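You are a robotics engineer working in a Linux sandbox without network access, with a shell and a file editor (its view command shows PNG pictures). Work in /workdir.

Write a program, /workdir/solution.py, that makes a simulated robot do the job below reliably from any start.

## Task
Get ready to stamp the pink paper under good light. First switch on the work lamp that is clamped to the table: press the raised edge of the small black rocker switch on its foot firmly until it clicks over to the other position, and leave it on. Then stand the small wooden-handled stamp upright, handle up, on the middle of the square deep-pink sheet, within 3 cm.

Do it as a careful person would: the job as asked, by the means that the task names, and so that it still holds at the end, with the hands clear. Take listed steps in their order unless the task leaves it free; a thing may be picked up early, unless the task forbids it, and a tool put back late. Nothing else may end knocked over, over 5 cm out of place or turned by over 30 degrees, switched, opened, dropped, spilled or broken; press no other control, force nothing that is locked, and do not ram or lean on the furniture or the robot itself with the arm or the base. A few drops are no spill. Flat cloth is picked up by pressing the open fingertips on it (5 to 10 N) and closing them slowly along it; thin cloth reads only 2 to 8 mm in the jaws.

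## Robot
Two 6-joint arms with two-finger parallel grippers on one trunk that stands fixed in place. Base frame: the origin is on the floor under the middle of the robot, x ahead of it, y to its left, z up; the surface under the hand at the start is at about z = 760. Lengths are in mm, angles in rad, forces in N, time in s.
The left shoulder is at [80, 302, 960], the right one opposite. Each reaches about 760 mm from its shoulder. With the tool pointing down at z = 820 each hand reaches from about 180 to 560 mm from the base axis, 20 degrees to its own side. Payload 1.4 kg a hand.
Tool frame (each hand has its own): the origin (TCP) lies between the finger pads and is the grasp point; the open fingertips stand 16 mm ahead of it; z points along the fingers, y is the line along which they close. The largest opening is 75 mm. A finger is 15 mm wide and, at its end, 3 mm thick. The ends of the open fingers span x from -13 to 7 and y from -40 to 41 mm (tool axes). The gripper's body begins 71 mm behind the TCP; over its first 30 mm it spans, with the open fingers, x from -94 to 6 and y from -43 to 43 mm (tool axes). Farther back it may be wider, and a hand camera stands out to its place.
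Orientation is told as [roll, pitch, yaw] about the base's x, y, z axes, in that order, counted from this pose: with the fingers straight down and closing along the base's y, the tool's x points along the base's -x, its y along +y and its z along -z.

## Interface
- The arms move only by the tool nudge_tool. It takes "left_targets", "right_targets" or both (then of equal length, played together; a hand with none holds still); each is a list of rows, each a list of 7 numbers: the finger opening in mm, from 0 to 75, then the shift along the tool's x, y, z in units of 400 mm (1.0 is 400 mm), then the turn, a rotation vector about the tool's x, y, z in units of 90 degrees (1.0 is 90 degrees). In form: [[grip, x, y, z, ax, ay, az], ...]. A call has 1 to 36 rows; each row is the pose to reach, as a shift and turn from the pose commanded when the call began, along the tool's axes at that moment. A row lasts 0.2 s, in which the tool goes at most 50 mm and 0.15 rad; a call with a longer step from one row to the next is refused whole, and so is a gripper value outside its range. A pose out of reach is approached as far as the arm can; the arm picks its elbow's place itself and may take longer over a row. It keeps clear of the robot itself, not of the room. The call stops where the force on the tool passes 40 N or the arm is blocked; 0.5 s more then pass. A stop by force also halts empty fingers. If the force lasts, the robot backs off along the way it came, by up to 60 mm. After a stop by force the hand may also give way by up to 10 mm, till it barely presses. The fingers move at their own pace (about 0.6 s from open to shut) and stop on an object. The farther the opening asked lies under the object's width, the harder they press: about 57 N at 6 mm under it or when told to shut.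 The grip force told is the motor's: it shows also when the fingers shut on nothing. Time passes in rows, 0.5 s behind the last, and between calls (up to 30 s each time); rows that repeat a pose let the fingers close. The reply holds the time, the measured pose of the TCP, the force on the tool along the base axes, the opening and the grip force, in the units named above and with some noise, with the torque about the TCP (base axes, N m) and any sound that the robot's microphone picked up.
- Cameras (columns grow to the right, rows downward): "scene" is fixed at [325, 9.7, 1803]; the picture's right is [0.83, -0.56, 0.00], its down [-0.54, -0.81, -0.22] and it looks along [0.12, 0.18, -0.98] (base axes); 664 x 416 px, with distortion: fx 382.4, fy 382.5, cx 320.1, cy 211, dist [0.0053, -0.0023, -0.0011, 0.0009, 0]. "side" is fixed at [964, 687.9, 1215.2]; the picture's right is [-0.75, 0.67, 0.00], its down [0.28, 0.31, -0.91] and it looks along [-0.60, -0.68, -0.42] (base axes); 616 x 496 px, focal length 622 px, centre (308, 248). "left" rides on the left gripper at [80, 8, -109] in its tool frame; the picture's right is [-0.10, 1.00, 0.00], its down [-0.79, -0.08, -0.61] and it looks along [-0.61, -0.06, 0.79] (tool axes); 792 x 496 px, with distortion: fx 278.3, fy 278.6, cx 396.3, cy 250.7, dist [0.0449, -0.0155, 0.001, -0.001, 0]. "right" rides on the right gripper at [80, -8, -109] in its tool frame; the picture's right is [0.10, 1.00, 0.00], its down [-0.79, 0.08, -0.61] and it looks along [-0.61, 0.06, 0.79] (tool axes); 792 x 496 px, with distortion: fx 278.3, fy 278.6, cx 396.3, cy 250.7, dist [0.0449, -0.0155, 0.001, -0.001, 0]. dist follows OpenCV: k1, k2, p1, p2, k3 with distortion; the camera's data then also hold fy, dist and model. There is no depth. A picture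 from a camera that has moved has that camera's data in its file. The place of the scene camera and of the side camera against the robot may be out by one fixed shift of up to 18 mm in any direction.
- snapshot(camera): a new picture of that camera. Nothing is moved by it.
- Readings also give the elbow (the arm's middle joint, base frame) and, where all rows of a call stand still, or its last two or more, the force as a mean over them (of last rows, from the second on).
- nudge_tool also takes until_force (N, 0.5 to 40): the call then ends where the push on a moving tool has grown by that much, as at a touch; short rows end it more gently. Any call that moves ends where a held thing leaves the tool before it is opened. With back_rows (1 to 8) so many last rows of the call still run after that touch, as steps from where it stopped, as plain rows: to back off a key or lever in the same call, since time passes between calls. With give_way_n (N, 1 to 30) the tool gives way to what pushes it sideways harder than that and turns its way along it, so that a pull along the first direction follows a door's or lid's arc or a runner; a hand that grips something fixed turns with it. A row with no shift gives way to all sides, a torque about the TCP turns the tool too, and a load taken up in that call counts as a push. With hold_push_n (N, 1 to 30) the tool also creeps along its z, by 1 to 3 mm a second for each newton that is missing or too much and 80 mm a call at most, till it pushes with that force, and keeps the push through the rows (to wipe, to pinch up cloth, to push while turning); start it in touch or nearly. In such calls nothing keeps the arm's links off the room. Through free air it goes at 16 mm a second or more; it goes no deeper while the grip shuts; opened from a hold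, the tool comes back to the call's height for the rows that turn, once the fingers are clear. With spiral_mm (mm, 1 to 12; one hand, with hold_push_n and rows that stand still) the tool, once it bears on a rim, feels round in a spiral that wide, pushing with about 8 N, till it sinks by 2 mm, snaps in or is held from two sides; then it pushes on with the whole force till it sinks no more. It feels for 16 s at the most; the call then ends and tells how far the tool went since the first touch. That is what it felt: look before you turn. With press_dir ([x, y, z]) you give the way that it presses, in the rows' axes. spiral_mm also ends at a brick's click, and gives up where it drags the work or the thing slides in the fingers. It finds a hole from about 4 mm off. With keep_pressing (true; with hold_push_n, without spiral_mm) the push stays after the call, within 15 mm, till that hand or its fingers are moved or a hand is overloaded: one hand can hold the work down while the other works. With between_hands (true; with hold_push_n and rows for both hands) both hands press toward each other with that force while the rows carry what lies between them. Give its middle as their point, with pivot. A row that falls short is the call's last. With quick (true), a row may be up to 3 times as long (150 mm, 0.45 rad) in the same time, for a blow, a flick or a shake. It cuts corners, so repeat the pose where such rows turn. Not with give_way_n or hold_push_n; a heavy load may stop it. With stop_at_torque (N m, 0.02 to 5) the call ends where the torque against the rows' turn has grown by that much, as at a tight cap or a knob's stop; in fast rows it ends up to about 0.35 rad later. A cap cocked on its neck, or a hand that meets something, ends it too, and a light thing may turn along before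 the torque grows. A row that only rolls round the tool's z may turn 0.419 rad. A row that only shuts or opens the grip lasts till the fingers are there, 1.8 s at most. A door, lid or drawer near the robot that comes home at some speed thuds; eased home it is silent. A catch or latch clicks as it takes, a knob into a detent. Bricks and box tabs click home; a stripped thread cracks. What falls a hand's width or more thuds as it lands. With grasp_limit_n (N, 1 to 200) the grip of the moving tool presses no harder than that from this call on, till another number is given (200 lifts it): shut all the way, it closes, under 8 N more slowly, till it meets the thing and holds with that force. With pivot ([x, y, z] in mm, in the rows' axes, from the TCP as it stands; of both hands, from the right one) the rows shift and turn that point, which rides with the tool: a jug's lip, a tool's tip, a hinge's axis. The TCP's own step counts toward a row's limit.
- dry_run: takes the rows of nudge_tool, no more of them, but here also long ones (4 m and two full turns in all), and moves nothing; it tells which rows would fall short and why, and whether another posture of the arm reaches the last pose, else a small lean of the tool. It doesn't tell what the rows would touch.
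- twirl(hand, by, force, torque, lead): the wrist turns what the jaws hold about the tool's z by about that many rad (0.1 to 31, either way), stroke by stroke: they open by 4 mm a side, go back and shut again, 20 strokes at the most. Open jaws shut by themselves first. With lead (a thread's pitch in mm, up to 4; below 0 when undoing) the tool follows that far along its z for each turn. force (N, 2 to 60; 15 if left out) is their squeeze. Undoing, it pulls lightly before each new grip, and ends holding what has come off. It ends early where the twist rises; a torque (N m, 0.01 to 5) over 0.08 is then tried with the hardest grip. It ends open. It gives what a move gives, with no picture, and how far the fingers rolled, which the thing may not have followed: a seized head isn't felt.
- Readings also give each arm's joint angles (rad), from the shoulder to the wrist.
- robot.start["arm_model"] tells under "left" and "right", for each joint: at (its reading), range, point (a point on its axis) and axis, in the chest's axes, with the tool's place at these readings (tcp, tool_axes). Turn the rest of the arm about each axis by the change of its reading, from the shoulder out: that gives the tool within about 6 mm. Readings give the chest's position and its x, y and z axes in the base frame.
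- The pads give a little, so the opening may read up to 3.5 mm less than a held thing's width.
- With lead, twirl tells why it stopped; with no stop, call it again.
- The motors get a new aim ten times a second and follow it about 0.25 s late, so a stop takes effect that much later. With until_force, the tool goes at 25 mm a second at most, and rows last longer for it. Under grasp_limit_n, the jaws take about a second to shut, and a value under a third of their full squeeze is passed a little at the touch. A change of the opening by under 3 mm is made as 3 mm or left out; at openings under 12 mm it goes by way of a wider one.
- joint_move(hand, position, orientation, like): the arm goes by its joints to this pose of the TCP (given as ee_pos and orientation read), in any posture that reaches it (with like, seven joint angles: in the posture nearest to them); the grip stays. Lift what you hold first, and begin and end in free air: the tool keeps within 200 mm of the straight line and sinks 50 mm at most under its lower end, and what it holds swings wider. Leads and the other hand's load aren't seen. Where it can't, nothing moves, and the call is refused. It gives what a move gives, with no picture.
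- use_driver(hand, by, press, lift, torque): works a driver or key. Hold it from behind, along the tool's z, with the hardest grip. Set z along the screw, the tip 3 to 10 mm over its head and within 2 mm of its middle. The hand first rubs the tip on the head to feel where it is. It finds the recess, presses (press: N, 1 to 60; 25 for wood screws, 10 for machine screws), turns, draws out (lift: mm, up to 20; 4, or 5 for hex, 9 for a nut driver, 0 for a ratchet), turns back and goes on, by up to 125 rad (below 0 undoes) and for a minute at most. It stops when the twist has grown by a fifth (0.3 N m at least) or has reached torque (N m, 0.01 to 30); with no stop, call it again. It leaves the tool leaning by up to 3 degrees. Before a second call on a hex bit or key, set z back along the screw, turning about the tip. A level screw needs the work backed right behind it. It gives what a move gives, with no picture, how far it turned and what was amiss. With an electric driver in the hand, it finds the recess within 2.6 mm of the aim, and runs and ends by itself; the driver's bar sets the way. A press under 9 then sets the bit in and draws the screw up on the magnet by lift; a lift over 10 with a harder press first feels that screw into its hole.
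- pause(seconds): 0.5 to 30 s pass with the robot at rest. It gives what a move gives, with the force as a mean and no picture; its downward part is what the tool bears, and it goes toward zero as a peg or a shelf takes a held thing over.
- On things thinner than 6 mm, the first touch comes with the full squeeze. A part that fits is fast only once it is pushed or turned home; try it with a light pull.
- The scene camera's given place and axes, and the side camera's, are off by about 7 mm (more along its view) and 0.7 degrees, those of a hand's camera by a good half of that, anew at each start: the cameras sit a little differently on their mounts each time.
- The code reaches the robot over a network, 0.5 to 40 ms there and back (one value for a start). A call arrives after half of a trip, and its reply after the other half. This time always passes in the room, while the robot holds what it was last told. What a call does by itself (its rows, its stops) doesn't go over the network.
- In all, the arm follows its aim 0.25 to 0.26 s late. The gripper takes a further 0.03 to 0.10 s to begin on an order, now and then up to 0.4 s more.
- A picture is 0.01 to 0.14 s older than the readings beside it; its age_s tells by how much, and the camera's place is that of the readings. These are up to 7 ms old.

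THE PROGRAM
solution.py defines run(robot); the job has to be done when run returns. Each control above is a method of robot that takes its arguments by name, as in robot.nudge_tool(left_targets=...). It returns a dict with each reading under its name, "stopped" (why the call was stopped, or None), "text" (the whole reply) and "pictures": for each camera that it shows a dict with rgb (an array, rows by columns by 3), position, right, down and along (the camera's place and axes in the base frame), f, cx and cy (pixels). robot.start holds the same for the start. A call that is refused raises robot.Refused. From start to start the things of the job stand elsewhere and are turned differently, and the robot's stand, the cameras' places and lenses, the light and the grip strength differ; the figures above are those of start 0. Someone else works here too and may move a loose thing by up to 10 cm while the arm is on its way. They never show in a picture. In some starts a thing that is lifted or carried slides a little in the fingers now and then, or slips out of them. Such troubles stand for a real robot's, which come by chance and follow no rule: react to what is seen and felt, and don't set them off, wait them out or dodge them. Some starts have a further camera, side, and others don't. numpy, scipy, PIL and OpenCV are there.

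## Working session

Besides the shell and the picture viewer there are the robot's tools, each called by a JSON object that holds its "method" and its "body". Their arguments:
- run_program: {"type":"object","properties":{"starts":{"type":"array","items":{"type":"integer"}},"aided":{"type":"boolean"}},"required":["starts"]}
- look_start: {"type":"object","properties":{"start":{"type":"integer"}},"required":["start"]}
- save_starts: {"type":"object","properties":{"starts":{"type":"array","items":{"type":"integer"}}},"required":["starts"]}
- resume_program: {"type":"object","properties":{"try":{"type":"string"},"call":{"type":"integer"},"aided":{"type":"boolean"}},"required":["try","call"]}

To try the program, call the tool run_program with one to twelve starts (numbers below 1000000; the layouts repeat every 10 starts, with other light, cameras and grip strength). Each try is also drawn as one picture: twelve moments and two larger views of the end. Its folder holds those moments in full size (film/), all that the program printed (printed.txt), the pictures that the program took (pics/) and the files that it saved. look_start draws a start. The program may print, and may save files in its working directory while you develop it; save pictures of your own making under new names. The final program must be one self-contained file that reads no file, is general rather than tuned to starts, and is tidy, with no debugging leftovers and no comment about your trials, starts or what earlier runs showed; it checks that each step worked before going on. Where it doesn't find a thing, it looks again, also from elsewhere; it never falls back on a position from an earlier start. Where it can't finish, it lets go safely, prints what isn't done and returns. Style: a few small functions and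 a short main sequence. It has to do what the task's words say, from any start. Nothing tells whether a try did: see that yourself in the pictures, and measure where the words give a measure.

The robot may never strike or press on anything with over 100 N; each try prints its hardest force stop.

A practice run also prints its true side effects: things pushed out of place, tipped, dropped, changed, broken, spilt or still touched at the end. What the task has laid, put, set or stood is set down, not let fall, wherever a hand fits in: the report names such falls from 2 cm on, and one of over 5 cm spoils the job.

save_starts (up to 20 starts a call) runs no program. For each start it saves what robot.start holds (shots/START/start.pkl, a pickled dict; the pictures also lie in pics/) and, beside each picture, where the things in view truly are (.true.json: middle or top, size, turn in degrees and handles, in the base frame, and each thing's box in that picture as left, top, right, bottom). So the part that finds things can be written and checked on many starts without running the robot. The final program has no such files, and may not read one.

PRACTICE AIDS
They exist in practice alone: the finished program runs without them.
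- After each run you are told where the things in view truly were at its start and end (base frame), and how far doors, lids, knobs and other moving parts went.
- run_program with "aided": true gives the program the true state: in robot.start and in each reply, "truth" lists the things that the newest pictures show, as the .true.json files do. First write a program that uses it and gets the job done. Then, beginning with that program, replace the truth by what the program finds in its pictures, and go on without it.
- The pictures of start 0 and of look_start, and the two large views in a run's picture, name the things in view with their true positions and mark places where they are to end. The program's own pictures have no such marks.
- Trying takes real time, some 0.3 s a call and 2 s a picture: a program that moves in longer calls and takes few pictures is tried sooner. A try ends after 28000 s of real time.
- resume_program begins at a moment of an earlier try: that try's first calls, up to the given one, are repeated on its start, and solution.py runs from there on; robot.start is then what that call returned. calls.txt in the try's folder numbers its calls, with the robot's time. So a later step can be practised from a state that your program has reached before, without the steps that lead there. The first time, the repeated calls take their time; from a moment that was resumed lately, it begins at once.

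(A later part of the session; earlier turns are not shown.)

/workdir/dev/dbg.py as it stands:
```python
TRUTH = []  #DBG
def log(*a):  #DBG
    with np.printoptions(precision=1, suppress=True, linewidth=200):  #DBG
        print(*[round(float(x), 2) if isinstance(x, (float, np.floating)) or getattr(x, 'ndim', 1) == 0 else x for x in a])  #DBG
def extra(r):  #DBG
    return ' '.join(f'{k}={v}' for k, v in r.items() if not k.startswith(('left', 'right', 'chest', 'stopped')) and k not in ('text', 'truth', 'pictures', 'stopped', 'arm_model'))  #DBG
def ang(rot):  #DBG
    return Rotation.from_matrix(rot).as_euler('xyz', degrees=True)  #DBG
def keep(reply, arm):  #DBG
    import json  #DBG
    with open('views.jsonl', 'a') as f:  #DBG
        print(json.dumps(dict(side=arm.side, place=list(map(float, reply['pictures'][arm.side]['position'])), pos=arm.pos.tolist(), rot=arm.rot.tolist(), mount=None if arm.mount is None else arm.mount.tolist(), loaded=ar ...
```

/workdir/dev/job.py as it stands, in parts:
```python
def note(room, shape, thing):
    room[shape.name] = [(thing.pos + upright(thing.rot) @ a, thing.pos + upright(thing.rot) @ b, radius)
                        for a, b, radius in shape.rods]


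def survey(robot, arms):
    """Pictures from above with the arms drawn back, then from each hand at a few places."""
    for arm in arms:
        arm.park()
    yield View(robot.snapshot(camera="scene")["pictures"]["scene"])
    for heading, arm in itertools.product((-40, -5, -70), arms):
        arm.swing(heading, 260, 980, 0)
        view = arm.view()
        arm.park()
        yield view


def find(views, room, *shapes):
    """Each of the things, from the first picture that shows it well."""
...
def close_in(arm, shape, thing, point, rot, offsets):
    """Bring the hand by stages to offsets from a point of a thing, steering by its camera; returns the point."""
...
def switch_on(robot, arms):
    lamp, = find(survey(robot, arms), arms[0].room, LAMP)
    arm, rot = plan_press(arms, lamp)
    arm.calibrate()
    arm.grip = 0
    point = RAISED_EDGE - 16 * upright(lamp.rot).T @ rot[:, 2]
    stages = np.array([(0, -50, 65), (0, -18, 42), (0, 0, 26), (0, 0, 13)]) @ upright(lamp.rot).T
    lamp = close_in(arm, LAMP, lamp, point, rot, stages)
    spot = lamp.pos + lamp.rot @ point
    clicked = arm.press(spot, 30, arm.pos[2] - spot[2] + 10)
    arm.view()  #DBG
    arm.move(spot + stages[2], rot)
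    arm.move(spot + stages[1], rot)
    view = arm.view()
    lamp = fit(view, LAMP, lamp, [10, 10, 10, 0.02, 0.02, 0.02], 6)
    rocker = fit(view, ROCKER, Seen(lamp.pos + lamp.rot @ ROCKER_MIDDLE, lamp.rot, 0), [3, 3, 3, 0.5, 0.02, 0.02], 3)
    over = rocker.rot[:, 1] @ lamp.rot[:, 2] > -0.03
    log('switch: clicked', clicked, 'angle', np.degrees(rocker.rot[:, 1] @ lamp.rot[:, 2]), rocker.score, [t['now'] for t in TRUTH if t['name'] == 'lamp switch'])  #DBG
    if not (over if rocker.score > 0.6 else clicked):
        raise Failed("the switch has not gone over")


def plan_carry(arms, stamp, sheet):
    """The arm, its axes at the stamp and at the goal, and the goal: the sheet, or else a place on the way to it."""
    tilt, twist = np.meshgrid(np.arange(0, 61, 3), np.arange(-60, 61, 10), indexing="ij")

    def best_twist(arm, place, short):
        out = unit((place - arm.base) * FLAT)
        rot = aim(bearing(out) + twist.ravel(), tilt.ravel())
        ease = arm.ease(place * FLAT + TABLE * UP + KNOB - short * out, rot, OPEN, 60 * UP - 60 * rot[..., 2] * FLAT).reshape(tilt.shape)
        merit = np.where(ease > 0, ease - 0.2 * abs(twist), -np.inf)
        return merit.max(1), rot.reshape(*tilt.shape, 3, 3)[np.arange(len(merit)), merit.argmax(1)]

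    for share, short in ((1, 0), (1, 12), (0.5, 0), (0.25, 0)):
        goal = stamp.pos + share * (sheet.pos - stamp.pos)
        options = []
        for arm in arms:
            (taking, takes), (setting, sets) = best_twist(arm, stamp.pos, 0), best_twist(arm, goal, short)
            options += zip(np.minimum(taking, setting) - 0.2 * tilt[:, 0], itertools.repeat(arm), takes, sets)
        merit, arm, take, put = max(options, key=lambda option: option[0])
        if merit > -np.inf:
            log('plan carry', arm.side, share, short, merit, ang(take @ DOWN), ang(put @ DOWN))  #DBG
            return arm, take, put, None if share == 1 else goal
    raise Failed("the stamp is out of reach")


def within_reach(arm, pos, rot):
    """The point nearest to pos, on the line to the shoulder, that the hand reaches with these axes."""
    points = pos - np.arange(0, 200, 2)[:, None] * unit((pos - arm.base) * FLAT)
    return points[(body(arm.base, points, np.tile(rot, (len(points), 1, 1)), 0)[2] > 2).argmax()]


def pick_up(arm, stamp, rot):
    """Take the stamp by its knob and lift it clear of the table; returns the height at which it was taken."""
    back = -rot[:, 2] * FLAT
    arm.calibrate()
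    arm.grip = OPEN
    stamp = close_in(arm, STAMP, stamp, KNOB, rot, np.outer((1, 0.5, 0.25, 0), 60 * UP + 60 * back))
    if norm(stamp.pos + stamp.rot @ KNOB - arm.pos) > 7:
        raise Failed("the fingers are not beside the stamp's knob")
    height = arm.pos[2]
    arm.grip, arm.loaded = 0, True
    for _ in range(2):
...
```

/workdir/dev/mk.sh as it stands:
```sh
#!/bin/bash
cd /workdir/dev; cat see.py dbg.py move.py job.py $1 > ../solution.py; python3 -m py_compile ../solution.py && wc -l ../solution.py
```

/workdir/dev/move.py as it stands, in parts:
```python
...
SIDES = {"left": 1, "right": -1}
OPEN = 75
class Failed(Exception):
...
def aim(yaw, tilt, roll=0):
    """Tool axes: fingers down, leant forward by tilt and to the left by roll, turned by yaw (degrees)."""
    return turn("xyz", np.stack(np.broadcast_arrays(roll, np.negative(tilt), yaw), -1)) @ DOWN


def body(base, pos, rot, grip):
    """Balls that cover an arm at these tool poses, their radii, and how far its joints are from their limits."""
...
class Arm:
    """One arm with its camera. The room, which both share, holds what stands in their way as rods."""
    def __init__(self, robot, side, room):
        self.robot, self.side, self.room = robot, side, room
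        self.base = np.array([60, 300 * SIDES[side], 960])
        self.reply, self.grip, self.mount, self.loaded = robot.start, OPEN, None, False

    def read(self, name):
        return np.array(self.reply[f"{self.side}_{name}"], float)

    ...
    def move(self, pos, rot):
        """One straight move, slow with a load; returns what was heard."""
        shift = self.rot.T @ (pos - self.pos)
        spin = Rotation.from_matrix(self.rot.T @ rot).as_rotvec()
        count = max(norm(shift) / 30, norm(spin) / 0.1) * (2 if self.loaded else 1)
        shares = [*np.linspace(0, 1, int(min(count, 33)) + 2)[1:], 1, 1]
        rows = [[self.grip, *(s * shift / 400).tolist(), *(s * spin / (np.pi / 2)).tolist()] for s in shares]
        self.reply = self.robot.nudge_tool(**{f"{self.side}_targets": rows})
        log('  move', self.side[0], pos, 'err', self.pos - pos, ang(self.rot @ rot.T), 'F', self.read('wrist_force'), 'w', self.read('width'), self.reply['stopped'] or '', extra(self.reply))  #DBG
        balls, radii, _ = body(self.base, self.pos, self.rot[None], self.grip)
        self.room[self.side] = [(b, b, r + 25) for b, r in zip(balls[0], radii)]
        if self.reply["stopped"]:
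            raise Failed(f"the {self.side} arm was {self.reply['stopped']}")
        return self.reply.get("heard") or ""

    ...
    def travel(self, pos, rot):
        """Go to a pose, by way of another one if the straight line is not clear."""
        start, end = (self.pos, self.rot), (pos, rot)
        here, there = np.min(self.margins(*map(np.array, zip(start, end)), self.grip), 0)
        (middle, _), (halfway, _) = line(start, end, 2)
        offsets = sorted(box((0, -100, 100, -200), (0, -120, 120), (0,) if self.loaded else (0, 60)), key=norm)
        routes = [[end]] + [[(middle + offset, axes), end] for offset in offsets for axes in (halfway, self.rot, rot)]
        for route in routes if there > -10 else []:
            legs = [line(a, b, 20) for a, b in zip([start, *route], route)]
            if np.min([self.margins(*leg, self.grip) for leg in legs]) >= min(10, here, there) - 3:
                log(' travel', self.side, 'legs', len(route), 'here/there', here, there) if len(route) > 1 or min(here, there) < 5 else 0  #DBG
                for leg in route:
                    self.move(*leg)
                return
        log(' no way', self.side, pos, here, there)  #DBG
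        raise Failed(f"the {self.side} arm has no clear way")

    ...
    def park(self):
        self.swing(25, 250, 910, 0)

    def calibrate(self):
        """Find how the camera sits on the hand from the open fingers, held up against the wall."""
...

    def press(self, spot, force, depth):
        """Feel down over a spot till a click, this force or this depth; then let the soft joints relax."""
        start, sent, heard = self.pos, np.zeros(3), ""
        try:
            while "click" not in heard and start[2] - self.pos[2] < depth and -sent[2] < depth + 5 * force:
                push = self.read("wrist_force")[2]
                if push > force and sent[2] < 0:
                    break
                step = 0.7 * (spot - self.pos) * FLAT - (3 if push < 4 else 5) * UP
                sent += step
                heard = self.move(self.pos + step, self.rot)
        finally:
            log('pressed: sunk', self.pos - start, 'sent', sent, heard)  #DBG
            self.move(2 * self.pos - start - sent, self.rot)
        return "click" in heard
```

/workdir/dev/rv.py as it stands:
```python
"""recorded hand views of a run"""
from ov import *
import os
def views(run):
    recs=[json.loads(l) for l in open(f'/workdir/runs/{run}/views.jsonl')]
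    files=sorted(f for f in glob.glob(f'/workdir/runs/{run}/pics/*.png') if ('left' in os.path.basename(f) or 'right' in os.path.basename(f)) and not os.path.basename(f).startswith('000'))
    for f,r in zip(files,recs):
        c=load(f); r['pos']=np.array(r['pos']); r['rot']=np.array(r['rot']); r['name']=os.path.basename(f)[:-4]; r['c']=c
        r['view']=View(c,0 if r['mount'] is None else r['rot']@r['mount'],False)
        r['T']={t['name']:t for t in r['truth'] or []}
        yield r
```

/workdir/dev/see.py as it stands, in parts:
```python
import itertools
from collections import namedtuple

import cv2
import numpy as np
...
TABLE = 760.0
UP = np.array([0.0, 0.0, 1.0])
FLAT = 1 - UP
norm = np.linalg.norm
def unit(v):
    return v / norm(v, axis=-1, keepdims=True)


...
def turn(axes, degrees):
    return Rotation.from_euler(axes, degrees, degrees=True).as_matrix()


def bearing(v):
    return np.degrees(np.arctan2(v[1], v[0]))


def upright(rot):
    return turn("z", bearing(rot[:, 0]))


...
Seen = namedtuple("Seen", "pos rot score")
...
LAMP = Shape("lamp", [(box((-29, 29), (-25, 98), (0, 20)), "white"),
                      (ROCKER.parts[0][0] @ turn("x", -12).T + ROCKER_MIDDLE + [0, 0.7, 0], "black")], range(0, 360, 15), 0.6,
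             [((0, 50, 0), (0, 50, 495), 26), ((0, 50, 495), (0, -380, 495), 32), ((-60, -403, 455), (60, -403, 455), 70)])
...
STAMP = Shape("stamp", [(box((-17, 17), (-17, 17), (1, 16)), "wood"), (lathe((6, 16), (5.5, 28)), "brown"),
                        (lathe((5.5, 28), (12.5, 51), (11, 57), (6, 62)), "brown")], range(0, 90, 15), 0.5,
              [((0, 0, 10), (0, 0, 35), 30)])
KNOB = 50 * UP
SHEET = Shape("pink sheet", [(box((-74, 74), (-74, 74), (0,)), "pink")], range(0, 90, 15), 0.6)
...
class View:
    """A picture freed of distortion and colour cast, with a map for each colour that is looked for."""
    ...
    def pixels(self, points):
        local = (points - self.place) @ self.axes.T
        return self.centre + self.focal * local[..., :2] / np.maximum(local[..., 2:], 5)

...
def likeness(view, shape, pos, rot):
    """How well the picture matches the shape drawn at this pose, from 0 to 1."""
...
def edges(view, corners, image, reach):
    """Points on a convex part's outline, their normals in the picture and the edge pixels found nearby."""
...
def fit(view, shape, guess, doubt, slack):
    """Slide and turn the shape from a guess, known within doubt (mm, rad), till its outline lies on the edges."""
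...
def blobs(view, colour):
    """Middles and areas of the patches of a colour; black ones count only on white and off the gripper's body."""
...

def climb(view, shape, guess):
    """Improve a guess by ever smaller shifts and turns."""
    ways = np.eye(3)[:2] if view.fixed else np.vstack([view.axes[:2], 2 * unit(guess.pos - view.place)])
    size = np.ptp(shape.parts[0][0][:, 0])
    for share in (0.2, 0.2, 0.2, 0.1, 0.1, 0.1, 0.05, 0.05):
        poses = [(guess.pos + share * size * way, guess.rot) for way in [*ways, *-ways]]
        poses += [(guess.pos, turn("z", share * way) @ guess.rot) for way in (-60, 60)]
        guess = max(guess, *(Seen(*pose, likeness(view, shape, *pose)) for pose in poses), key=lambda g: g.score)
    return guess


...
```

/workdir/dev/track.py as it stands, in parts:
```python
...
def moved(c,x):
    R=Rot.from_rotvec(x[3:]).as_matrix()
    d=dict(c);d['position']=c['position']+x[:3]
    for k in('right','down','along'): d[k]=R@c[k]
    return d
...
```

View /tmp/a.png

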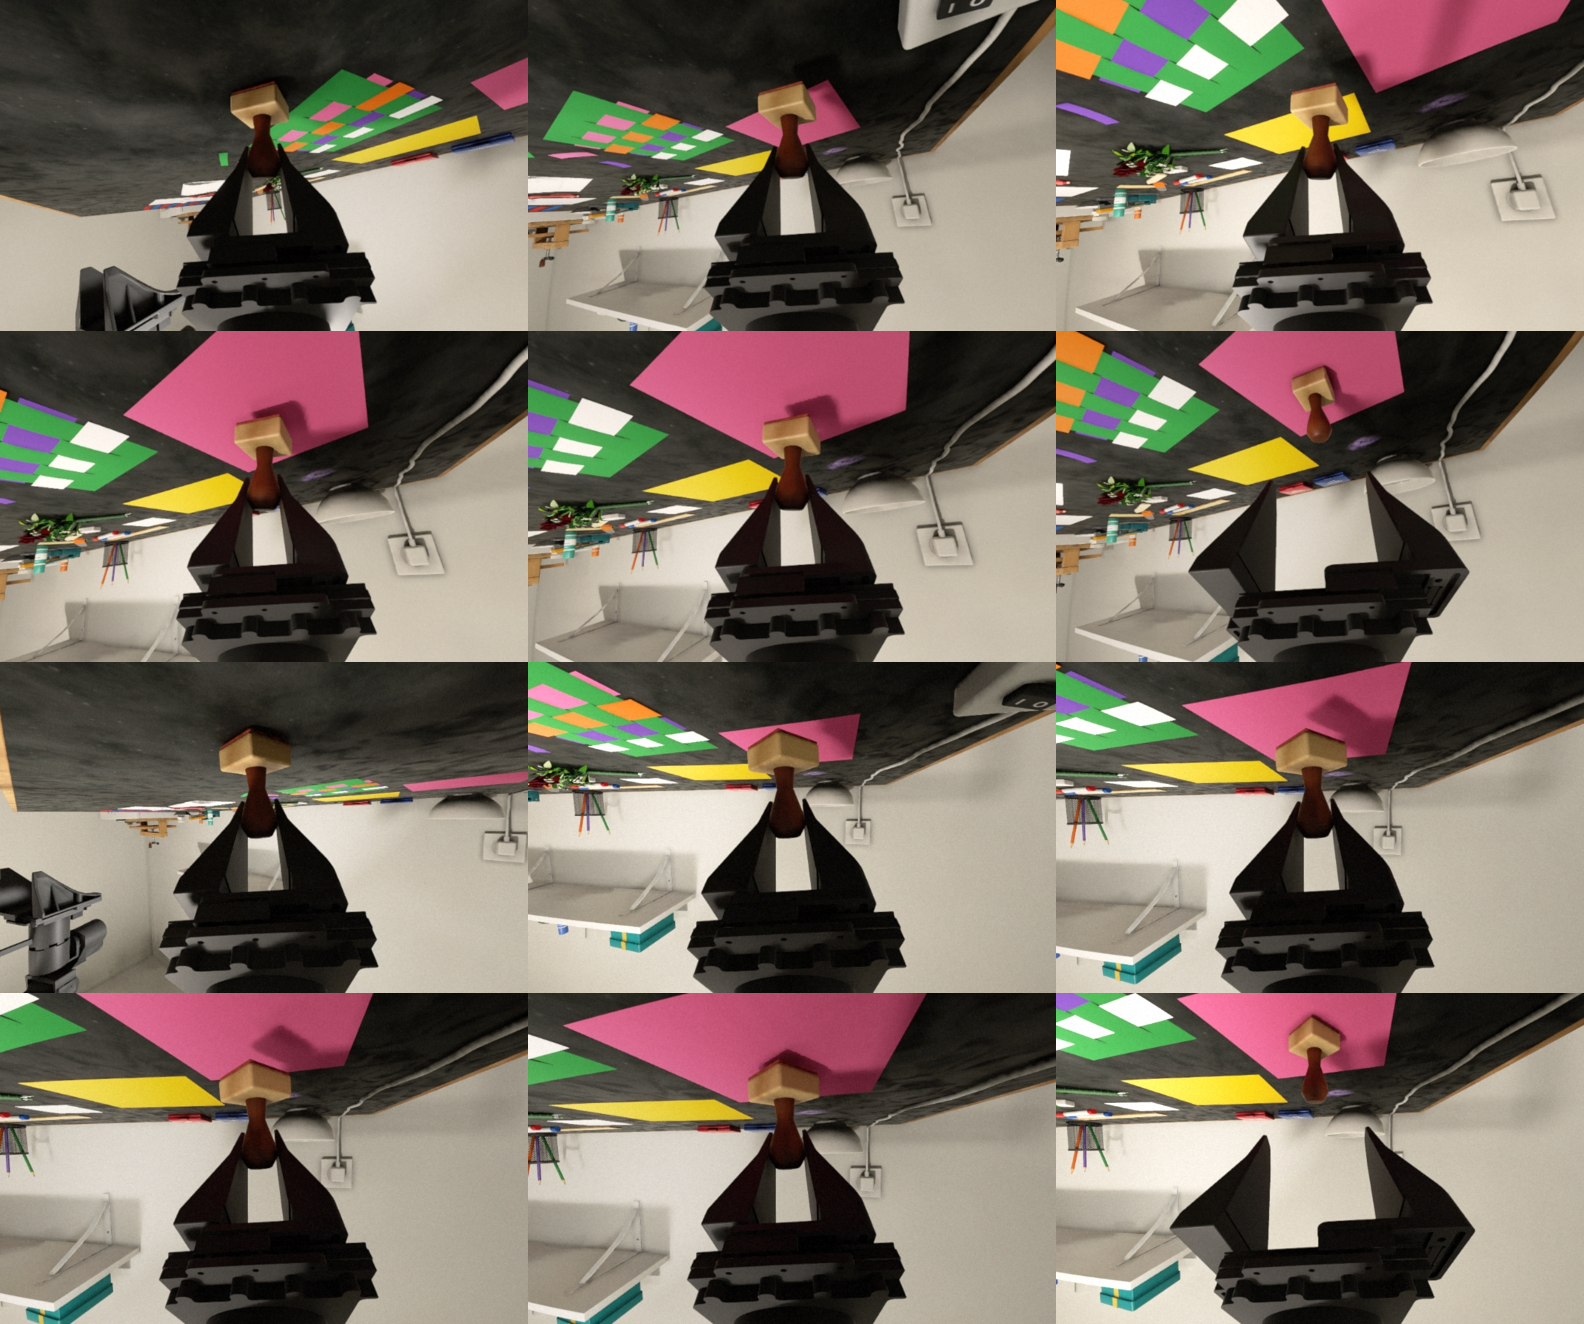

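```bash
cd /workdir/dev; python3 - <<'E'
s=open('see.py').read()
s=s.replace("KNOB = 50 * UP","KNOB = 52 * UP")
a=s.index('def climb(')
s=s[:a]+'''def rated(view, shape, pos, rot):
    """A pose with its likeness, which is 0 where the thing would not be on the table."""
    on_table = abs(pos[2] - TABLE) < (30 if view.fixed else 15 + 0.13 * norm(pos - view.place))
    return Seen(pos, rot, likeness(view, shape, pos, rot) if on_table and 150 < pos[0] < 950 and abs(pos[1]) < 700 else 0)


def best(seen):
    return max(seen, key=lambda s: s.score, default=Seen(np.zeros(3), np.eye(3), 0))


def refine(view, shape, guess):
    """Improve a guess by ever smaller shifts and turns, then fit it to the edges."""
    ways = np.eye(3)[:2] if view.fixed else np.vstack([view.axes[:2], 2 * unit(guess.pos - view.place)])
    size = np.ptp(shape.parts[0][0][:, 0])
    for share in (0.2, 0.2, 0.2, 0.1, 0.1, 0.1, 0.05, 0.05):
        poses = [(guess.pos + share * size * way, guess.rot) for way in [*ways, *-ways]]
        poses += [(guess.pos, turn("z", share * way) @ guess.rot) for way in (-60, 0, 60)]
        guess = best(rated(view, shape, *pose) for pose in poses)
    doubt = [100, 100, 6, 0.01, 0.01, 1] if view.fixed else [100, 100, 20, 0.05, 0.05, 1]
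    return rated(view, shape, *fit(view, shape, guess, doubt, 0.15 * size)[:2])


def search(view, shape, near=None):
    """The best match of a shape in a picture; near is where it is expected."""
    corners, colour = shape.parts[-1]
    middle = corners[:, 2].mean() * UP
    guesses = []
    for pixel, area in blobs(view, colour):
        ray = view.ray(pixel)
        to_table = (TABLE + middle[2] - view.place[2]) / min(ray[2], -0.01)
        for distance in [to_table, norm(near.pos + middle - view.place)] if near else [to_table]:
            pos = view.place + distance * ray - middle
            expected = cv2.contourArea(cv2.convexHull(view.pixels(pos + corners).astype(np.float32)))
            if 0.15 < area / (expected + 1) < 2.5:
                guesses.append(best(rated(view, shape, pos, rot) for rot in turn("z", np.c_[shape.yaws])))
    guesses = sorted((g for g in guesses if g.score), key=lambda g: -g.score)[:4]
    if near:
        guesses.append(Seen(near.pos, upright(near.rot), 0))
    return best(refine(view, shape, guess) for guess in guesses)
'''
open('see.py','w').write(s)

s=open('move.py').read()
a=s.index('    def press(')
s=s[:a]+'''    def press(self, spot, force):
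        """Press down on a spot in short steps till a click, this force or a slide past it; tells if it clicked."""
        for _ in range(30):
            push = self.read("wrist_force")[2]
            if push > force or self.pos[2] < spot[2] - 10:
                break
            if "click" in self.move(self.pos + 0.7 * (spot - self.pos) * FLAT - (3 if push < 4 else 6) * UP, self.rot):
                return True
        return False

    def touch_down(self, height):
        """Lower the load, which should stand with the hand at about this height, till the table bears it."""
        heights = []
        for _ in range(30):
            heights.append(self.pos[2])
            near = self.pos[2] < height + 10
            stalled = len(heights) > 3 and heights[-4] - heights[-1] < 1.5
            if stalled and self.read("wrist_force")[2] > (2.5 if near else 10) or self.pos[2] < height - 20:
                break
            self.move(self.pos - (3.5 if near else 7) * UP, self.rot)
        log('touched', self.pos[2] - height, len(heights))  #DBG
        self.move(self.pos + 6 * UP, self.rot)

    def rise(self, height):
        """Go straight up to a height; the soft joints give up a push only move by move."""
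        for _ in range(6):
            if self.pos[2] < height - 8:
                self.move(self.pos * FLAT + height * UP, self.rot)

    def set_grip(self, grip):
        self.grip = grip
        for _ in range(2):
            self.move(self.pos, self.rot)
'''
s=s.replace("self.mount, self.loaded = robot.start, OPEN, None, False","self.mount, self.taken_at = robot.start, OPEN, None, None")
s=s.replace("(2 if self.loaded else 1)","(2 if self.taken_at else 1)").replace("(0,) if self.loaded else","(0,) if self.taken_at else")
open('move.py','w').write(s)
s=open('dbg.py').read().replace("loaded=arm.loaded","loaded=bool(arm.taken_at)")
open('dbg.py','w').write(s)

s=open('job.py').read()
a=s.index('    clicked = arm.press'); b=s.index('    view = arm.view()\n    lamp = fit')
s=s[:a]+'''    clicked = arm.press(spot, 30)
    log('pressed', arm.pos - spot, arm.read('wrist_force'))  #DBG
    arm.view()  #DBG
    arm.rise(spot[2] + 26)
    arm.move(spot + stages[1], rot)
'''+s[b:]
a=s.index('def plan_carry')
s=s[:a]+'''def plan_carry(arms, stamp, sheet):
    """The arm, its axes at the stamp, its turn on the way, and a stop halfway if no one grip reaches the sheet."""
    tilt, twist = np.meshgrid(np.arange(0, 61, 3), np.arange(-60, 61, 10), indexing="ij")

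    def by_tilt(arm, place, short):
        out = unit((place - arm.base) * FLAT)
        yaw = bearing(out) + twist
        rot = aim(yaw.ravel(), tilt.ravel())
        pos = place * FLAT + TABLE * UP + KNOB - rot @ PADS - short * out
        ease = arm.ease(pos, rot, OPEN, hover(rot)).reshape(tilt.shape)
        merit = np.where(ease > 0, ease - 0.2 * abs(twist) - 0.2 * tilt, -np.inf)
        return merit.max(1), yaw[0, merit.argmax(1)]

    for share, short in ((1, 0), (1, 25), (0.5, 0), (0.25, 0)):
        goal = stamp.pos + share * (sheet.pos - stamp.pos)
        options = []
        for arm in arms:
            (taking, take), (putting, put) = by_tilt(arm, stamp.pos, 0), by_tilt(arm, goal, short)
            options += zip(np.minimum(taking, putting), itertools.repeat(arm), tilt[:, 0], take, put)
        merit, arm, lean, take, put = max(options, key=lambda option: option[0])
        if merit > -np.inf:
            log('plan carry', arm.side, share, short, merit, lean, take, put)  #DBG
            return arm, aim(take, lean), turn("z", put - take), None if share == 1 else goal
    raise Failed("the stamp is out of reach")


def hover(rot):
    """The offset, up and back, from which the hand comes to the stamp and to which it leaves it."""
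    return 60 * UP - 60 * rot[..., 2] * FLAT


def check_hold(arm):
    if not 8 < arm.read("width") < 30:
        raise Failed("the stamp is not in the fingers")


def pick_up(arm, stamp, rot):
    """Take the stamp by its knob and lift it clear of the table."""
    arm.calibrate()
    arm.grip = OPEN
    stamp = close_in(arm, STAMP, stamp, KNOB, rot, [hover(rot) - rot @ PADS])
    rot = stamp.rot @ upright(stamp.rot).T @ rot
    stamp = close_in(arm, STAMP, stamp, KNOB, rot, np.outer((0.55, 0.3, 0.12), hover(rot)) - rot @ PADS)
    arm.move(stamp.pos + stamp.rot @ KNOB - rot @ PADS, rot)
    arm.set_grip(0)
    arm.taken_at = arm.pos[2]
    check_hold(arm)
    arm.view()  #DBG
    arm.rise(arm.taken_at + LIFT)
    check_hold(arm)


def carry(arm, place, rot, short=0):
    """Bring the stamp over a place or short of it, as far as the arm reaches."""
    pos = (place - rot @ PADS) * FLAT + (arm.taken_at + LIFT) * UP
    points = pos - np.arange(short, 300, 2)[:, None] * unit((pos - arm.base) * FLAT)
    spare = body(arm.base, points, np.tile(rot, (len(points), 1, 1)), 0)[2]
    arm.travel(points[(spare > 2).argmax()], rot)
    check_hold(arm)


def carry_to_sheet(arm, sheet, rot):
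    """Bring the stamp over the middle of the sheet, steering by the hand's camera."""
    for short in (60, 0, 0, 0):
        carry(arm, sheet.pos, rot, short)
        view = arm.view()
        expected, sheet = sheet, search(view, SHEET, sheet)
        log('see sheet', sheet.pos, ang(sheet.rot), sheet.score)  #DBG
        held = fit(view, STAMP, best(Seen(arm.pos + rot @ PADS - KNOB, r, likeness(view, STAMP, arm.pos + rot @ PADS - KNOB, r)) for r in turn('z', np.c_[STAMP.yaws])), [20, 20, 20, .3, .3, 1], 10)  #DBG
        log('   held', rot.T @ (held.pos + held.rot @ KNOB - arm.pos), ang(held.rot), held.score, [(t['centre'], t['tilt']) for t in TRUTH if t['name'] == 'star stamp'])  #DBG
        if sheet.score < 0.8 * SHEET.enough:
            raise Failed("the hand's camera does not show the pink sheet")
        if short == 0 and norm((sheet.pos - expected.pos) * FLAT) < 8:
            return sheet
    raise Failed("the pink sheet does not stay in one place")


def let_go(arm):
    """Set down what is held, open the fingers and draw them back."""
    if arm.taken_at:
        arm.set_grip(0)
        if arm.read("width") > 8:
            arm.touch_down(arm.taken_at)
            arm.view()  #DBG
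            arm.set_grip(OPEN)
        arm.taken_at = None
    if arm.pos[2] < TABLE + 100:
        if arm.grip < OPEN:
            arm.rise(TABLE + 100)
        else:
            arm.move(arm.pos + hover(arm.rot), arm.rot)


def stand_stamp(robot, arms):
    room = arms[0].room
    stamp, sheet = find(survey(robot, arms), room, STAMP, SHEET)
    del room[STAMP.name]
    arm, rot, spin, stop = plan_carry(arms, stamp, sheet)
    pick_up(arm, stamp, rot)
    if stop is not None:
        carry(arm, stop, spin @ arm.rot)
        raise Failed("the stamp needs another grip")
    sheet = carry_to_sheet(arm, sheet, spin @ arm.rot)
    let_go(arm)
    arm.move(arm.pos + 0.7 * hover(arm.rot), arm.rot)
    view = arm.view()
    stamp, sheet = search(view, STAMP, sheet), search(view, SHEET, sheet)
    sight, normal = stamp.pos - view.place, sheet.rot[:, 2]
    off = view.place + sight * ((sheet.pos - view.place) @ normal) / (sight @ normal) - sheet.pos
    log('RESULT', off, stamp.pos - sheet.pos, stamp.score, sheet.score, 'true', np.subtract(*[[t['centre'] for t in TRUTH if t['name'] == n][0] for n in ('star stamp', 'pink sheet')]) if len({t['name'] for t in TRUTH} & {'star stamp', 'pink sheet'}) == 2 else '')  #DBG
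    if stamp.score < STAMP.enough or sheet.score < 0.8 * SHEET.enough or norm(off) > 22:
        raise Failed("the stamp is not seen standing on the middle of the sheet")
    note(room, STAMP, stamp)
    arm.park()


def persist(step, robot, arms, tries):
    """Try a step till it has worked, letting go after each failure; tells whether it has."""
    for _ in range(tries):
        try:
            step(robot, arms)
            return True
        except (Failed, robot.Refused) as trouble:
            print(f"{step.__name__}: {trouble}")
        for arm in arms:
            with suppress(Failed, robot.Refused):
                let_go(arm)
    return False


LIFT = 30
PADS = np.array([-5, 0, 2])


def run(robot):
    room = {}
    arms = [Arm(robot, side, room) for side in SIDES]
    with suppress(Failed):
        find((View(robot.start["pictures"][name], 0, name == "scene") for name in ("scene", *SIDES)), room, LAMP, STAMP)
    if not persist(switch_on, robot, arms, 4):
        print("Not done: the lamp is not switched on, and the stamp is not moved.")
    elif not persist(stand_stamp, robot, arms, 8):
        print("Not done: the stamp does not stand on the middle of the pink sheet.")
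    for arm in arms:
        with suppress(Failed, robot.Refused):
            arm.park()
'''
open('job.py','w').write(s)
s=open('see.py').read().replace("from collections import namedtuple\n","from collections import namedtuple\nfrom contextlib import suppress\n")
open('see.py','w').write(s)
E
./mk.sh; python3 tplan.py; cat > t4.py <<'E'
from rv import *
import sys,time
for run in sys.argv[1:]:
    for r in views(run):
        if r['loaded']:
            t=np.array(r['T']['pink sheet']['centre']); t0=time.time()
            s=search(r['view'],SHEET,Seen(t+[10,-10,0],np.eye(3),1)); print(run,r['name'],s.pos-t,round(s.score,2),round(time.time()-t0,2))
E
python3 t4.py 005_start1 005_start0
```

```text
638 ../solution.py
0 plan press left 0.0 30.0 20.0 65.0 (array([19.3]), array([40.6]))
plan carry left 1 0 20.37 57.0 -35.65 -7.22
1 plan press left 0.0 5.0 20.0 65.0 (array([18.3]), array([45.8]))
plan carry left 1 0 57.2 39.0 -50.83 -23.2
2 plan press left 0.0 5.0 20.0 65.0 (array([18.3]), array([45.8]))
plan carry left 1 0 55.2 39.0 -56.18 -23.2
3 plan press left -15.0 30.0 15.0 65.0 (array([15.7]), array([46.]))
plan carry right 1 0 26.68 57.0 19.35 21.5
4 plan press right 0.0 30.0 20.0 64.96 (array([19.3]), array([39.7]))
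plan carry right 1 0 48.2 54.0 51.77 13.63
5 plan press left 0.0 5.0 20.0 65.0 (array([18.3]), array([45.8]))
plan carry left 1 0 55.2 39.0 -46.69 -23.2
6 plan press right 0.0 30.0 20.0 64.96 (array([19.3]), array([39.7]))
plan carry right 1 0 48.2 54.0 59.7 13.63
7 plan press left 0.0 20.0 15.0 65.0 (array([16.4]), array([49.2]))
plan carry left 1 0 53.6 57.0 -46.37 -25.43
8 plan press left 0.0 0.0 20.0 65.0 (array([18.9]), array([42.6]))
plan carry left 1 0 58.4 33.0 -31.44 -18.74
9 plan press left 0.0 0.0 20.0 65.0 (array([18.9]), array([42.6]))
plan carry left 1 0 49.0 30.0 -113.43 -18.74
005_start1 052_left [ 28.89  -4.77 -27.22] 0.89 0.06
005_start1 056_left [-5.22 -2.53 -3.92] 0.66 0.26
005_start1 058_left [-0.73 -1.42 -5.55] 0.89 0.2
005_start1 061_left [-0.66  2.24 -0.83] 0.81 0.32
005_start1 063_left [-1.31  1.65 -0.28] 0.82 0.31
005_start1 089_left [-0.32  1.88 -1.53] 0.81 0.31
005_start0 043_left [-23.5  -10.37  26.34] 0.92 0.09
005_start0 047_left [2.37 2.67 4.28] 0.64 0.15
005_start0 049_left [2.15 2.42 3.57] 0.83 0.19
005_start0 052_left [2.32 2.97 3.66] 0.84 0.25
005_start0 054_left [2.14 1.85 4.25] 0.8 0.3
005_start0 077_left [3.02 0.56 3.37] 0.76 0.22
```

```bash
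cd /workdir/dev; python3 - <<'E'
s=open('dbg.py').read()
s=s.replace("with np.printoptions(precision=1, suppress=True, linewidth=200):  #DBG","with np.printoptions(precision=1, suppress=True, linewidth=200), open('log.txt', 'a') as f:  #DBG").replace("else x for x in a])  #DBG","else x for x in a], file=f)  #DBG")
open('dbg.py','w').write(s)
s=open('job.py').read()
s=s.replace('''            print(f"{step.__name__}: {trouble}")
''','''            print(f"{step.__name__}: {trouble}")
            log('TROUBLE', trouble)  #DBG
''')
open('job.py','w').write(s)
E
./mk.sh
```

```text
639 ../solution.py
```

{"method": "run_program", "body": {"starts": [3,4,9], "aided": true}}

```text
start 3: the program ran to its end; ended at 99 s after 80 calls; force stops 0; side effects: none; picture: runs/006_start3/film.png
truly, at the start (base frame, mm): lamp switch middle [585.0, 110.0, 785.0], turned to -12.0 degrees (shut -12.0, open 12.0); star stamp middle [567.0, -122.0, 791.0], turned 61.0 degrees; pink sheet middle [720.0, -40.0, 760.0], its own corners [[640.0, 27.0, 760.0], [653.0, -120.0, 760.0], [800.0, -107.0, 760.0], [787.0, 40.0, 760.0]], 100% lying open; left table drawer middle [420.0, -160.0, 660.0], slid to -0.0 (shut 0.0, open 320.0); lamp arm middle [585.0, -28.0, 1253.0], turned to 0.0 degrees (shut 0.0, open 60.0); lamp head middle [584.0, -293.0, 1208.0], turned to 0.0 degrees (shut 0.0, open 45.0); pink woven strip middle [575.0, -235.0, 760.0], its own corners [[554.0, -156.0, 760.0], [571.0, -317.0, 760.0], [596.0, -314.0, 760.0], [579.0, -153.0, 760.0]], 100% lying open
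truly, at the end (base frame, mm): lamp switch middle [585.0, 109.0, 785.0], turned to 12.0 degrees (shut -12.0, open 12.0); star stamp middle [726.0, -55.0, 791.0], turned 65.0 degrees; pink sheet middle [725.0, -40.0, 760.0], its own corners [[647.0, 29.0, 760.0], [656.0, -119.0, 760.0], [804.0, -109.0, 760.0], [794.0, 38.0, 760.0]], 100% lying open; green paper offcut middle [535.0, -375.0, 761.0], its own corners [[515.0, -346.0, 761.0], [545.0, -409.0, 762.0], [555.0, -404.0, 762.0], [526.0, -341.0, 761.0]], 100% lying open; pink paper offcut middle [585.0, -365.0, 761.0], its own corners [[591.0, -337.0, 761.0], [563.0, -384.0, 761.0], [580.0, -394.0, 761.0], [607.0, -346.0, 761.0]], 100% lying open; pink woven strip middle [575.0, -235.0, 760.0], its own corners [[554.0, -156.0, 760.0], [571.0, -317.0, 760.0], [596.0, -314.0, 760.0], [579.0, -153.0, 760.0]], 100% lying open; middle table drawer middle [420.0, -650.0, 660.0], slid to 0.0 (shut 0.0, open 320.0); purple paper offcut middle [645.0, -388.0, 761.0], its own corners [[621.0, -389.0, 761.0], [663.0, -404.0, 762.0], [669.0, -388.0, 762.0], [627.0, -372.0, 761.0]], 100% lying open; orange woven strip middle [605.0, -232.0, 761.0], its own corners [[584.0, -150.0, 761.0], [601.0, -316.0, 761.0], [626.0, -313.0, 761.0], [609.0, -148.0, 761.0]], 100% lying open; woven paper mat middle [620.0, -230.0, 761.0], its own corners [[528.0, -164.0, 760.0], [543.0, -314.0, 760.0], [712.0, -296.0, 760.0], [697.0, -147.0, 760.0]], 100% lying open; purple woven strip middle [635.0, -229.0, 761.0], its own corners [[614.0, -149.0, 760.0], [631.0, -310.0, 760.0], [656.0, -308.0, 760.0], [639.0, -147.0, 760.0]], 100% lying open; lamp head middle [584.0, -293.0, 1208.0], turned to 0.0 degrees (shut 0.0, open 45.0); white woven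 strip middle [665.0, -225.0, 761.0], its own corners [[644.0, -144.0, 761.0], [661.0, -309.0, 761.0], [686.0, -307.0, 760.0], [668.0, -142.0, 760.0]], 100% lying open; folded white sheet middle [614.0, -662.0, 762.0], its own corners [[667.0, -549.0, 760.0], [707.0, -753.0, 760.0], [706.0, -754.0, 761.0], [663.0, -548.0, 761.0]], 52% lying open
truly, parts that move: lamp switch turns from -12 (shut) to 12 (open) degrees: -12 at the start, -12 to 12 on the way, 12 at the end; left table drawer slides from 0 (shut) to 320 (open) mm: -0 at the start, -0 to -0 on the way, -0 at the end; lamp arm turns from 0 (shut) to 60 (open) degrees: 0 at the start, 0 to 0 on the way, 0 at the end; lamp head turns from 0 (shut) to 45 (open) degrees: 0 at the start, 0 to 0 on the way, 0 at the end; middle table drawer slides from 0 (shut) to 320 (open) mm: 0 at the start, 0 to 0 on the way, 0 at the end; blue ink pad lid turns from 0 (shut) to 125 (open) degrees: -0 at the start, -0 to -0 on the way, -0 at the end; red ink pad lid turns from 0 (shut) to 125 (open) degrees: -0 at the start, -0 to -0 on the way, -0 at the end

start 4: the program ran to its end; ended at 170 s after 130 calls; force stops 0; side effects: none; picture: runs/006_start4/film.png
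truly, at the start (base frame, mm): lamp switch middle [585.0, 10.0, 785.0], turned to -12.0 degrees (shut -12.0, open 12.0); star stamp middle [333.0, -191.0, 791.0], turned 153.0 degrees; pink sheet middle [720.0, -140.0, 760.0], its own corners [[640.0, -73.0, 760.0], [653.0, -220.0, 760.0], [800.0, -207.0, 760.0], [787.0, -60.0, 760.0]], 100% lying open; lamp arm middle [585.0, -128.0, 1253.0], turned to 0.0 degrees (shut 0.0, open 60.0); left table drawer middle [420.0, -260.0, 660.0], slid to -0.0 (shut 0.0, open 320.0); pink woven strip middle [575.0, -335.0, 760.0], its own corners [[554.0, -256.0, 760.0], [571.0, -417.0, 760.0], [596.0, -414.0, 760.0], [579.0, -253.0, 760.0]], 100% lying open; lamp head middle [584.0, -393.0, 1208.0], turned to 0.0 degrees (shut 0.0, open 45.0); orange woven strip middle [605.0, -332.0, 761.0], its own corners [[584.0, -250.0, 761.0], [601.0, -416.0, 761.0], [626.0, -413.0, 761.0], [609.0, -248.0, 761.0]], 100% lying open
truly, at the end (base frame, mm): lamp switch middle [585.0, 10.0, 785.0], turned to -11.9 degrees (shut -12.0, open 12.0); star stamp middle [333.0, -191.0, 791.0], turned 153.0 degrees; pink sheet middle [720.0, -140.0, 760.0], its own corners [[640.0, -73.0, 760.0], [653.0, -220.0, 760.0], [800.0, -207.0, 760.0], [787.0, -60.0, 760.0]], 100% lying open; green paper offcut middle [535.0, -475.0, 761.0], its own corners [[515.0, -446.0, 761.0], [544.0, -509.0, 762.0], [555.0, -504.0, 762.0], [526.0, -441.0, 761.0]], 100% lying open; left table drawer middle [420.0, -260.0, 660.0], slid to -0.0 (shut 0.0, open 320.0); pink woven strip middle [575.0, -335.0, 760.0], its own corners [[554.0, -256.0, 760.0], [571.0, -417.0, 760.0], [596.0, -414.0, 760.0], [579.0, -253.0, 760.0]], 100% lying open; pink paper offcut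 middle [585.0, -465.0, 761.0], its own corners [[591.0, -437.0, 761.0], [563.0, -484.0, 761.0], [580.0, -494.0, 761.0], [607.0, -446.0, 761.0]], 100% lying open; orange woven strip middle [605.0, -332.0, 761.0], its own corners [[584.0, -250.0, 761.0], [601.0, -416.0, 761.0], [626.0, -413.0, 761.0], [609.0, -248.0, 761.0]], 100% lying open; woven paper mat middle [620.0, -330.0, 761.0], its own corners [[528.0, -264.0, 760.0], [543.0, -414.0, 760.0], [712.0, -396.0, 760.0], [697.0, -247.0, 760.0]], 100% lying open; purple woven strip middle [635.0, -329.0, 761.0], its own corners [[614.0, -249.0, 760.0], [631.0, -410.0, 760.0], [656.0, -408.0, 760.0], [639.0, -247.0, 760.0]], 100% lying open; purple paper offcut middle [645.0, -488.0, 761.0], its own corners [[621.0, -489.0, 761.0], [663.0, -504.0, 762.0], [669.0, -488.0, 762.0], [627.0, -472.0, 761.0]], 100% lying open; white woven strip middle [665.0, -325.0, 761.0], its own corners [[644.0, -244.0, 761.0], [661.0, -409.0, 761.0], [686.0, -407.0, 760.0], [668.0, -242.0, 760.0]], 100% lying open; lamp head middle [584.0, -393.0, 1208.0], turned to 0.0 degrees (shut 0.0, open 45.0); middle table drawer middle [420.0, -750.0, 660.0], slid to 0.0 (shut 0.0, open 320.0)
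truly, parts that move: lamp switch turns from -12 (shut) to 12 (open) degrees: -12 at the start, -12 to -11.7 on the way, -11.9 at the end; lamp arm turns from 0 (shut) to 60 (open) degrees: 0 at the start, 0 to 0 on the way, 0 at the end; left table drawer slides from 0 (shut) to 320 (open) mm: -0 at the start, -0 to -0 on the way, -0 at the end; lamp head turns from 0 (shut) to 45 (open) degrees: 0 at the start, 0 to 0 on the way, 0 at the end; middle table drawer slides from 0 (shut) to 320 (open) mm: 0 at the start, 0 to 0 on the way, 0 at the end
switch_on: the right arm was stopped in row 3 (right hand): the arm was blocked (hand on something outside); the commanded pose is now the measured one
switch_on: the right arm was stopped in row 3 (right hand): the arm was blocked (hand on something outside); the commanded pose is now the measured one
switch_on: the right arm was stopped in row 3 (right hand): the arm was blocked (hand on something outside); the commanded pose is now the measured one
switch_on: the right arm was stopped in row 3 (right hand): the arm was blocked (hand on something outside); the commanded pose is now the measured one
Not done: the lamp is not switched on, and the stamp is not moved.

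start 9: the program ran to its end; ended at 198 s after 140 calls; force stops 0; side effects: none; picture: runs/006_start9/film.png
truly, at the start (base frame, mm): lamp switch middle [485.0, 261.0, 785.0], turned to -12.0 degrees (shut -12.0, open 12.0); star stamp middle [251.0, -82.0, 791.0], turned -32.0 degrees; pink sheet middle [620.0, 110.0, 760.0], its own corners [[540.0, 177.0, 760.0], [553.0, 30.0, 760.0], [700.0, 43.0, 760.0], [687.0, 190.0, 760.0]], 100% lying open; green paper offcut middle [435.0, -225.0, 761.0], its own corners [[415.0, -196.0, 761.0], [445.0, -259.0, 762.0], [455.0, -254.0, 762.0], [426.0, -191.0, 761.0]], 100% lying open; pink paper offcut middle [485.0, -215.0, 761.0], its own corners [[491.0, -187.0, 761.0], [463.0, -234.0, 761.0], [480.0, -244.0, 761.0], [507.0, -196.0, 761.0]], 100% lying open; purple paper offcut middle [545.0, -238.0, 761.0], its own corners [[521.0, -239.0, 761.0], [563.0, -254.0, 762.0], [569.0, -237.0, 762.0], [527.0, -222.0, 761.0]], 100% lying open; pink woven strip middle [475.0, -85.0, 760.0], its own corners [[454.0, -5.0, 760.0], [471.0, -167.0, 760.0], [496.0, -164.0, 760.0], [479.0, -3.0, 760.0]], 100% lying open; artificial rose posy middle [656.0, -310.0, 781.0], turned -90.0 degrees; folded white sheet middle [514.0, -512.0, 762.0], its own corners [[567.0, -399.0, 760.0], [607.0, -602.0, 760.0], [606.0, -604.0, 761.0], [563.0, -398.0, 761.0]], 52% lying open; orange woven strip middle [505.0, -82.0, 761.0], its own corners [[484.0, 0.0, 761.0], [501.0, -165.0, 761.0], [526.0, -163.0, 761.0], [509.0, 2.0, 761.0]], 100% lying open; woven paper mat middle [520.0, -80.0, 761.0], its own corners [[428.0, -14.0, 760.0], [443.0, -163.0, 760.0], [612.0, -146.0, 760.0], [597.0, 4.0, 760.0]], 100%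 lying open; purple woven strip middle [535.0, -78.0, 761.0], its own corners [[514.0, 1.0, 760.0], [531.0, -160.0, 760.0], [556.0, -158.0, 760.0], [539.0, 3.0, 760.0]], 100% lying open; white woven strip middle [565.0, -75.0, 761.0], its own corners [[544.0, 6.0, 761.0], [561.0, -159.0, 761.0], [586.0, -156.0, 760.0], [568.0, 9.0, 760.0]], 100% lying open; lamp arm middle [485.0, 122.0, 1253.0], turned to 0.0 degrees (shut 0.0, open 60.0); lamp head middle [484.0, -143.0, 1208.0], turned to 0.0 degrees (shut 0.0, open 45.0); eraser middle [725.0, -430.0, 766.0], turned -110.0 degrees
truly, at the end (base frame, mm): lamp switch middle [485.0, 259.0, 785.0], turned to 12.0 degrees (shut -12.0, open 12.0); star stamp middle [624.0, 112.0, 791.0], turned -7.0 degrees; pink sheet middle [621.0, 108.0, 760.0], its own corners [[542.0, 177.0, 760.0], [553.0, 29.0, 760.0], [701.0, 40.0, 760.0], [690.0, 188.0, 760.0]], 100% lying open; green paper offcut middle [435.0, -225.0, 761.0], its own corners [[415.0, -196.0, 761.0], [445.0, -259.0, 762.0], [455.0, -254.0, 762.0], [426.0, -191.0, 761.0]], 100% lying open; folded white sheet middle [514.0, -512.0, 762.0], its own corners [[567.0, -399.0, 760.0], [607.0, -602.0, 760.0], [606.0, -604.0, 761.0], [563.0, -398.0, 761.0]], 52% lying open; pink paper offcut middle [485.0, -215.0, 761.0], its own corners [[491.0, -187.0, 761.0], [463.0, -234.0, 761.0], [480.0, -244.0, 761.0], [507.0, -196.0, 761.0]], 100% lying open; purple paper offcut middle [545.0, -238.0, 761.0], its own corners [[521.0, -239.0, 761.0], [563.0, -254.0, 762.0], [569.0, -237.0, 762.0], [527.0, -222.0, 761.0]], 100% lying open; artificial rose posy middle [656.0, -310.0, 781.0], turned -90.0 degrees; pink woven strip middle [475.0, -85.0, 760.0], its own corners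 [[454.0, -5.0, 760.0], [471.0, -167.0, 760.0], [496.0, -164.0, 760.0], [479.0, -3.0, 760.0]], 100% lying open; orange woven strip middle [505.0, -82.0, 761.0], its own corners [[484.0, 0.0, 761.0], [501.0, -165.0, 761.0], [526.0, -163.0, 761.0], [509.0, 2.0, 761.0]], 100% lying open; red mechanical pencil middle [554.0, -687.0, 764.0], turned 114.0 degrees; woven paper mat middle [520.0, -80.0, 761.0], its own corners [[428.0, -14.0, 760.0], [443.0, -163.0, 760.0], [612.0, -146.0, 760.0], [597.0, 4.0, 760.0]], 100% lying open; purple woven strip middle [535.0, -78.0, 761.0], its own corners [[514.0, 1.0, 760.0], [531.0, -160.0, 760.0], [556.0, -158.0, 760.0], [539.0, 3.0, 760.0]], 100% lying open; lamp head middle [484.0, -143.0, 1208.0], turned to 0.0 degrees (shut 0.0, open 45.0); pencil button middle [620.0, -660.0, 766.0], slid to -0.0 (shut 0.0, open 2.0)
truly, parts that move: lamp switch turns from -12 (shut) to 12 (open) degrees: -12 at the start, -12 to 12 on the way, 12 at the end; lamp arm turns from 0 (shut) to 60 (open) degrees: 0 at the start, 0 to 0 on the way, 0 at the end; lamp head turns from 0 (shut) to 45 (open) degrees: 0 at the start, 0 to 0 on the way, 0 at the end; pencil button slides from 0 (shut) to 2 (open) mm: -0 at the start, -0 to -0 on the way, -0 at the end; blue ink pad lid turns from 0 (shut) to 125 (open) degrees: -0 at the start, -0 to -0 on the way, -0 at the end
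stand_stamp: the stamp is not where it was seen
stand_stamp: the pink sheet does not stay in one place
```

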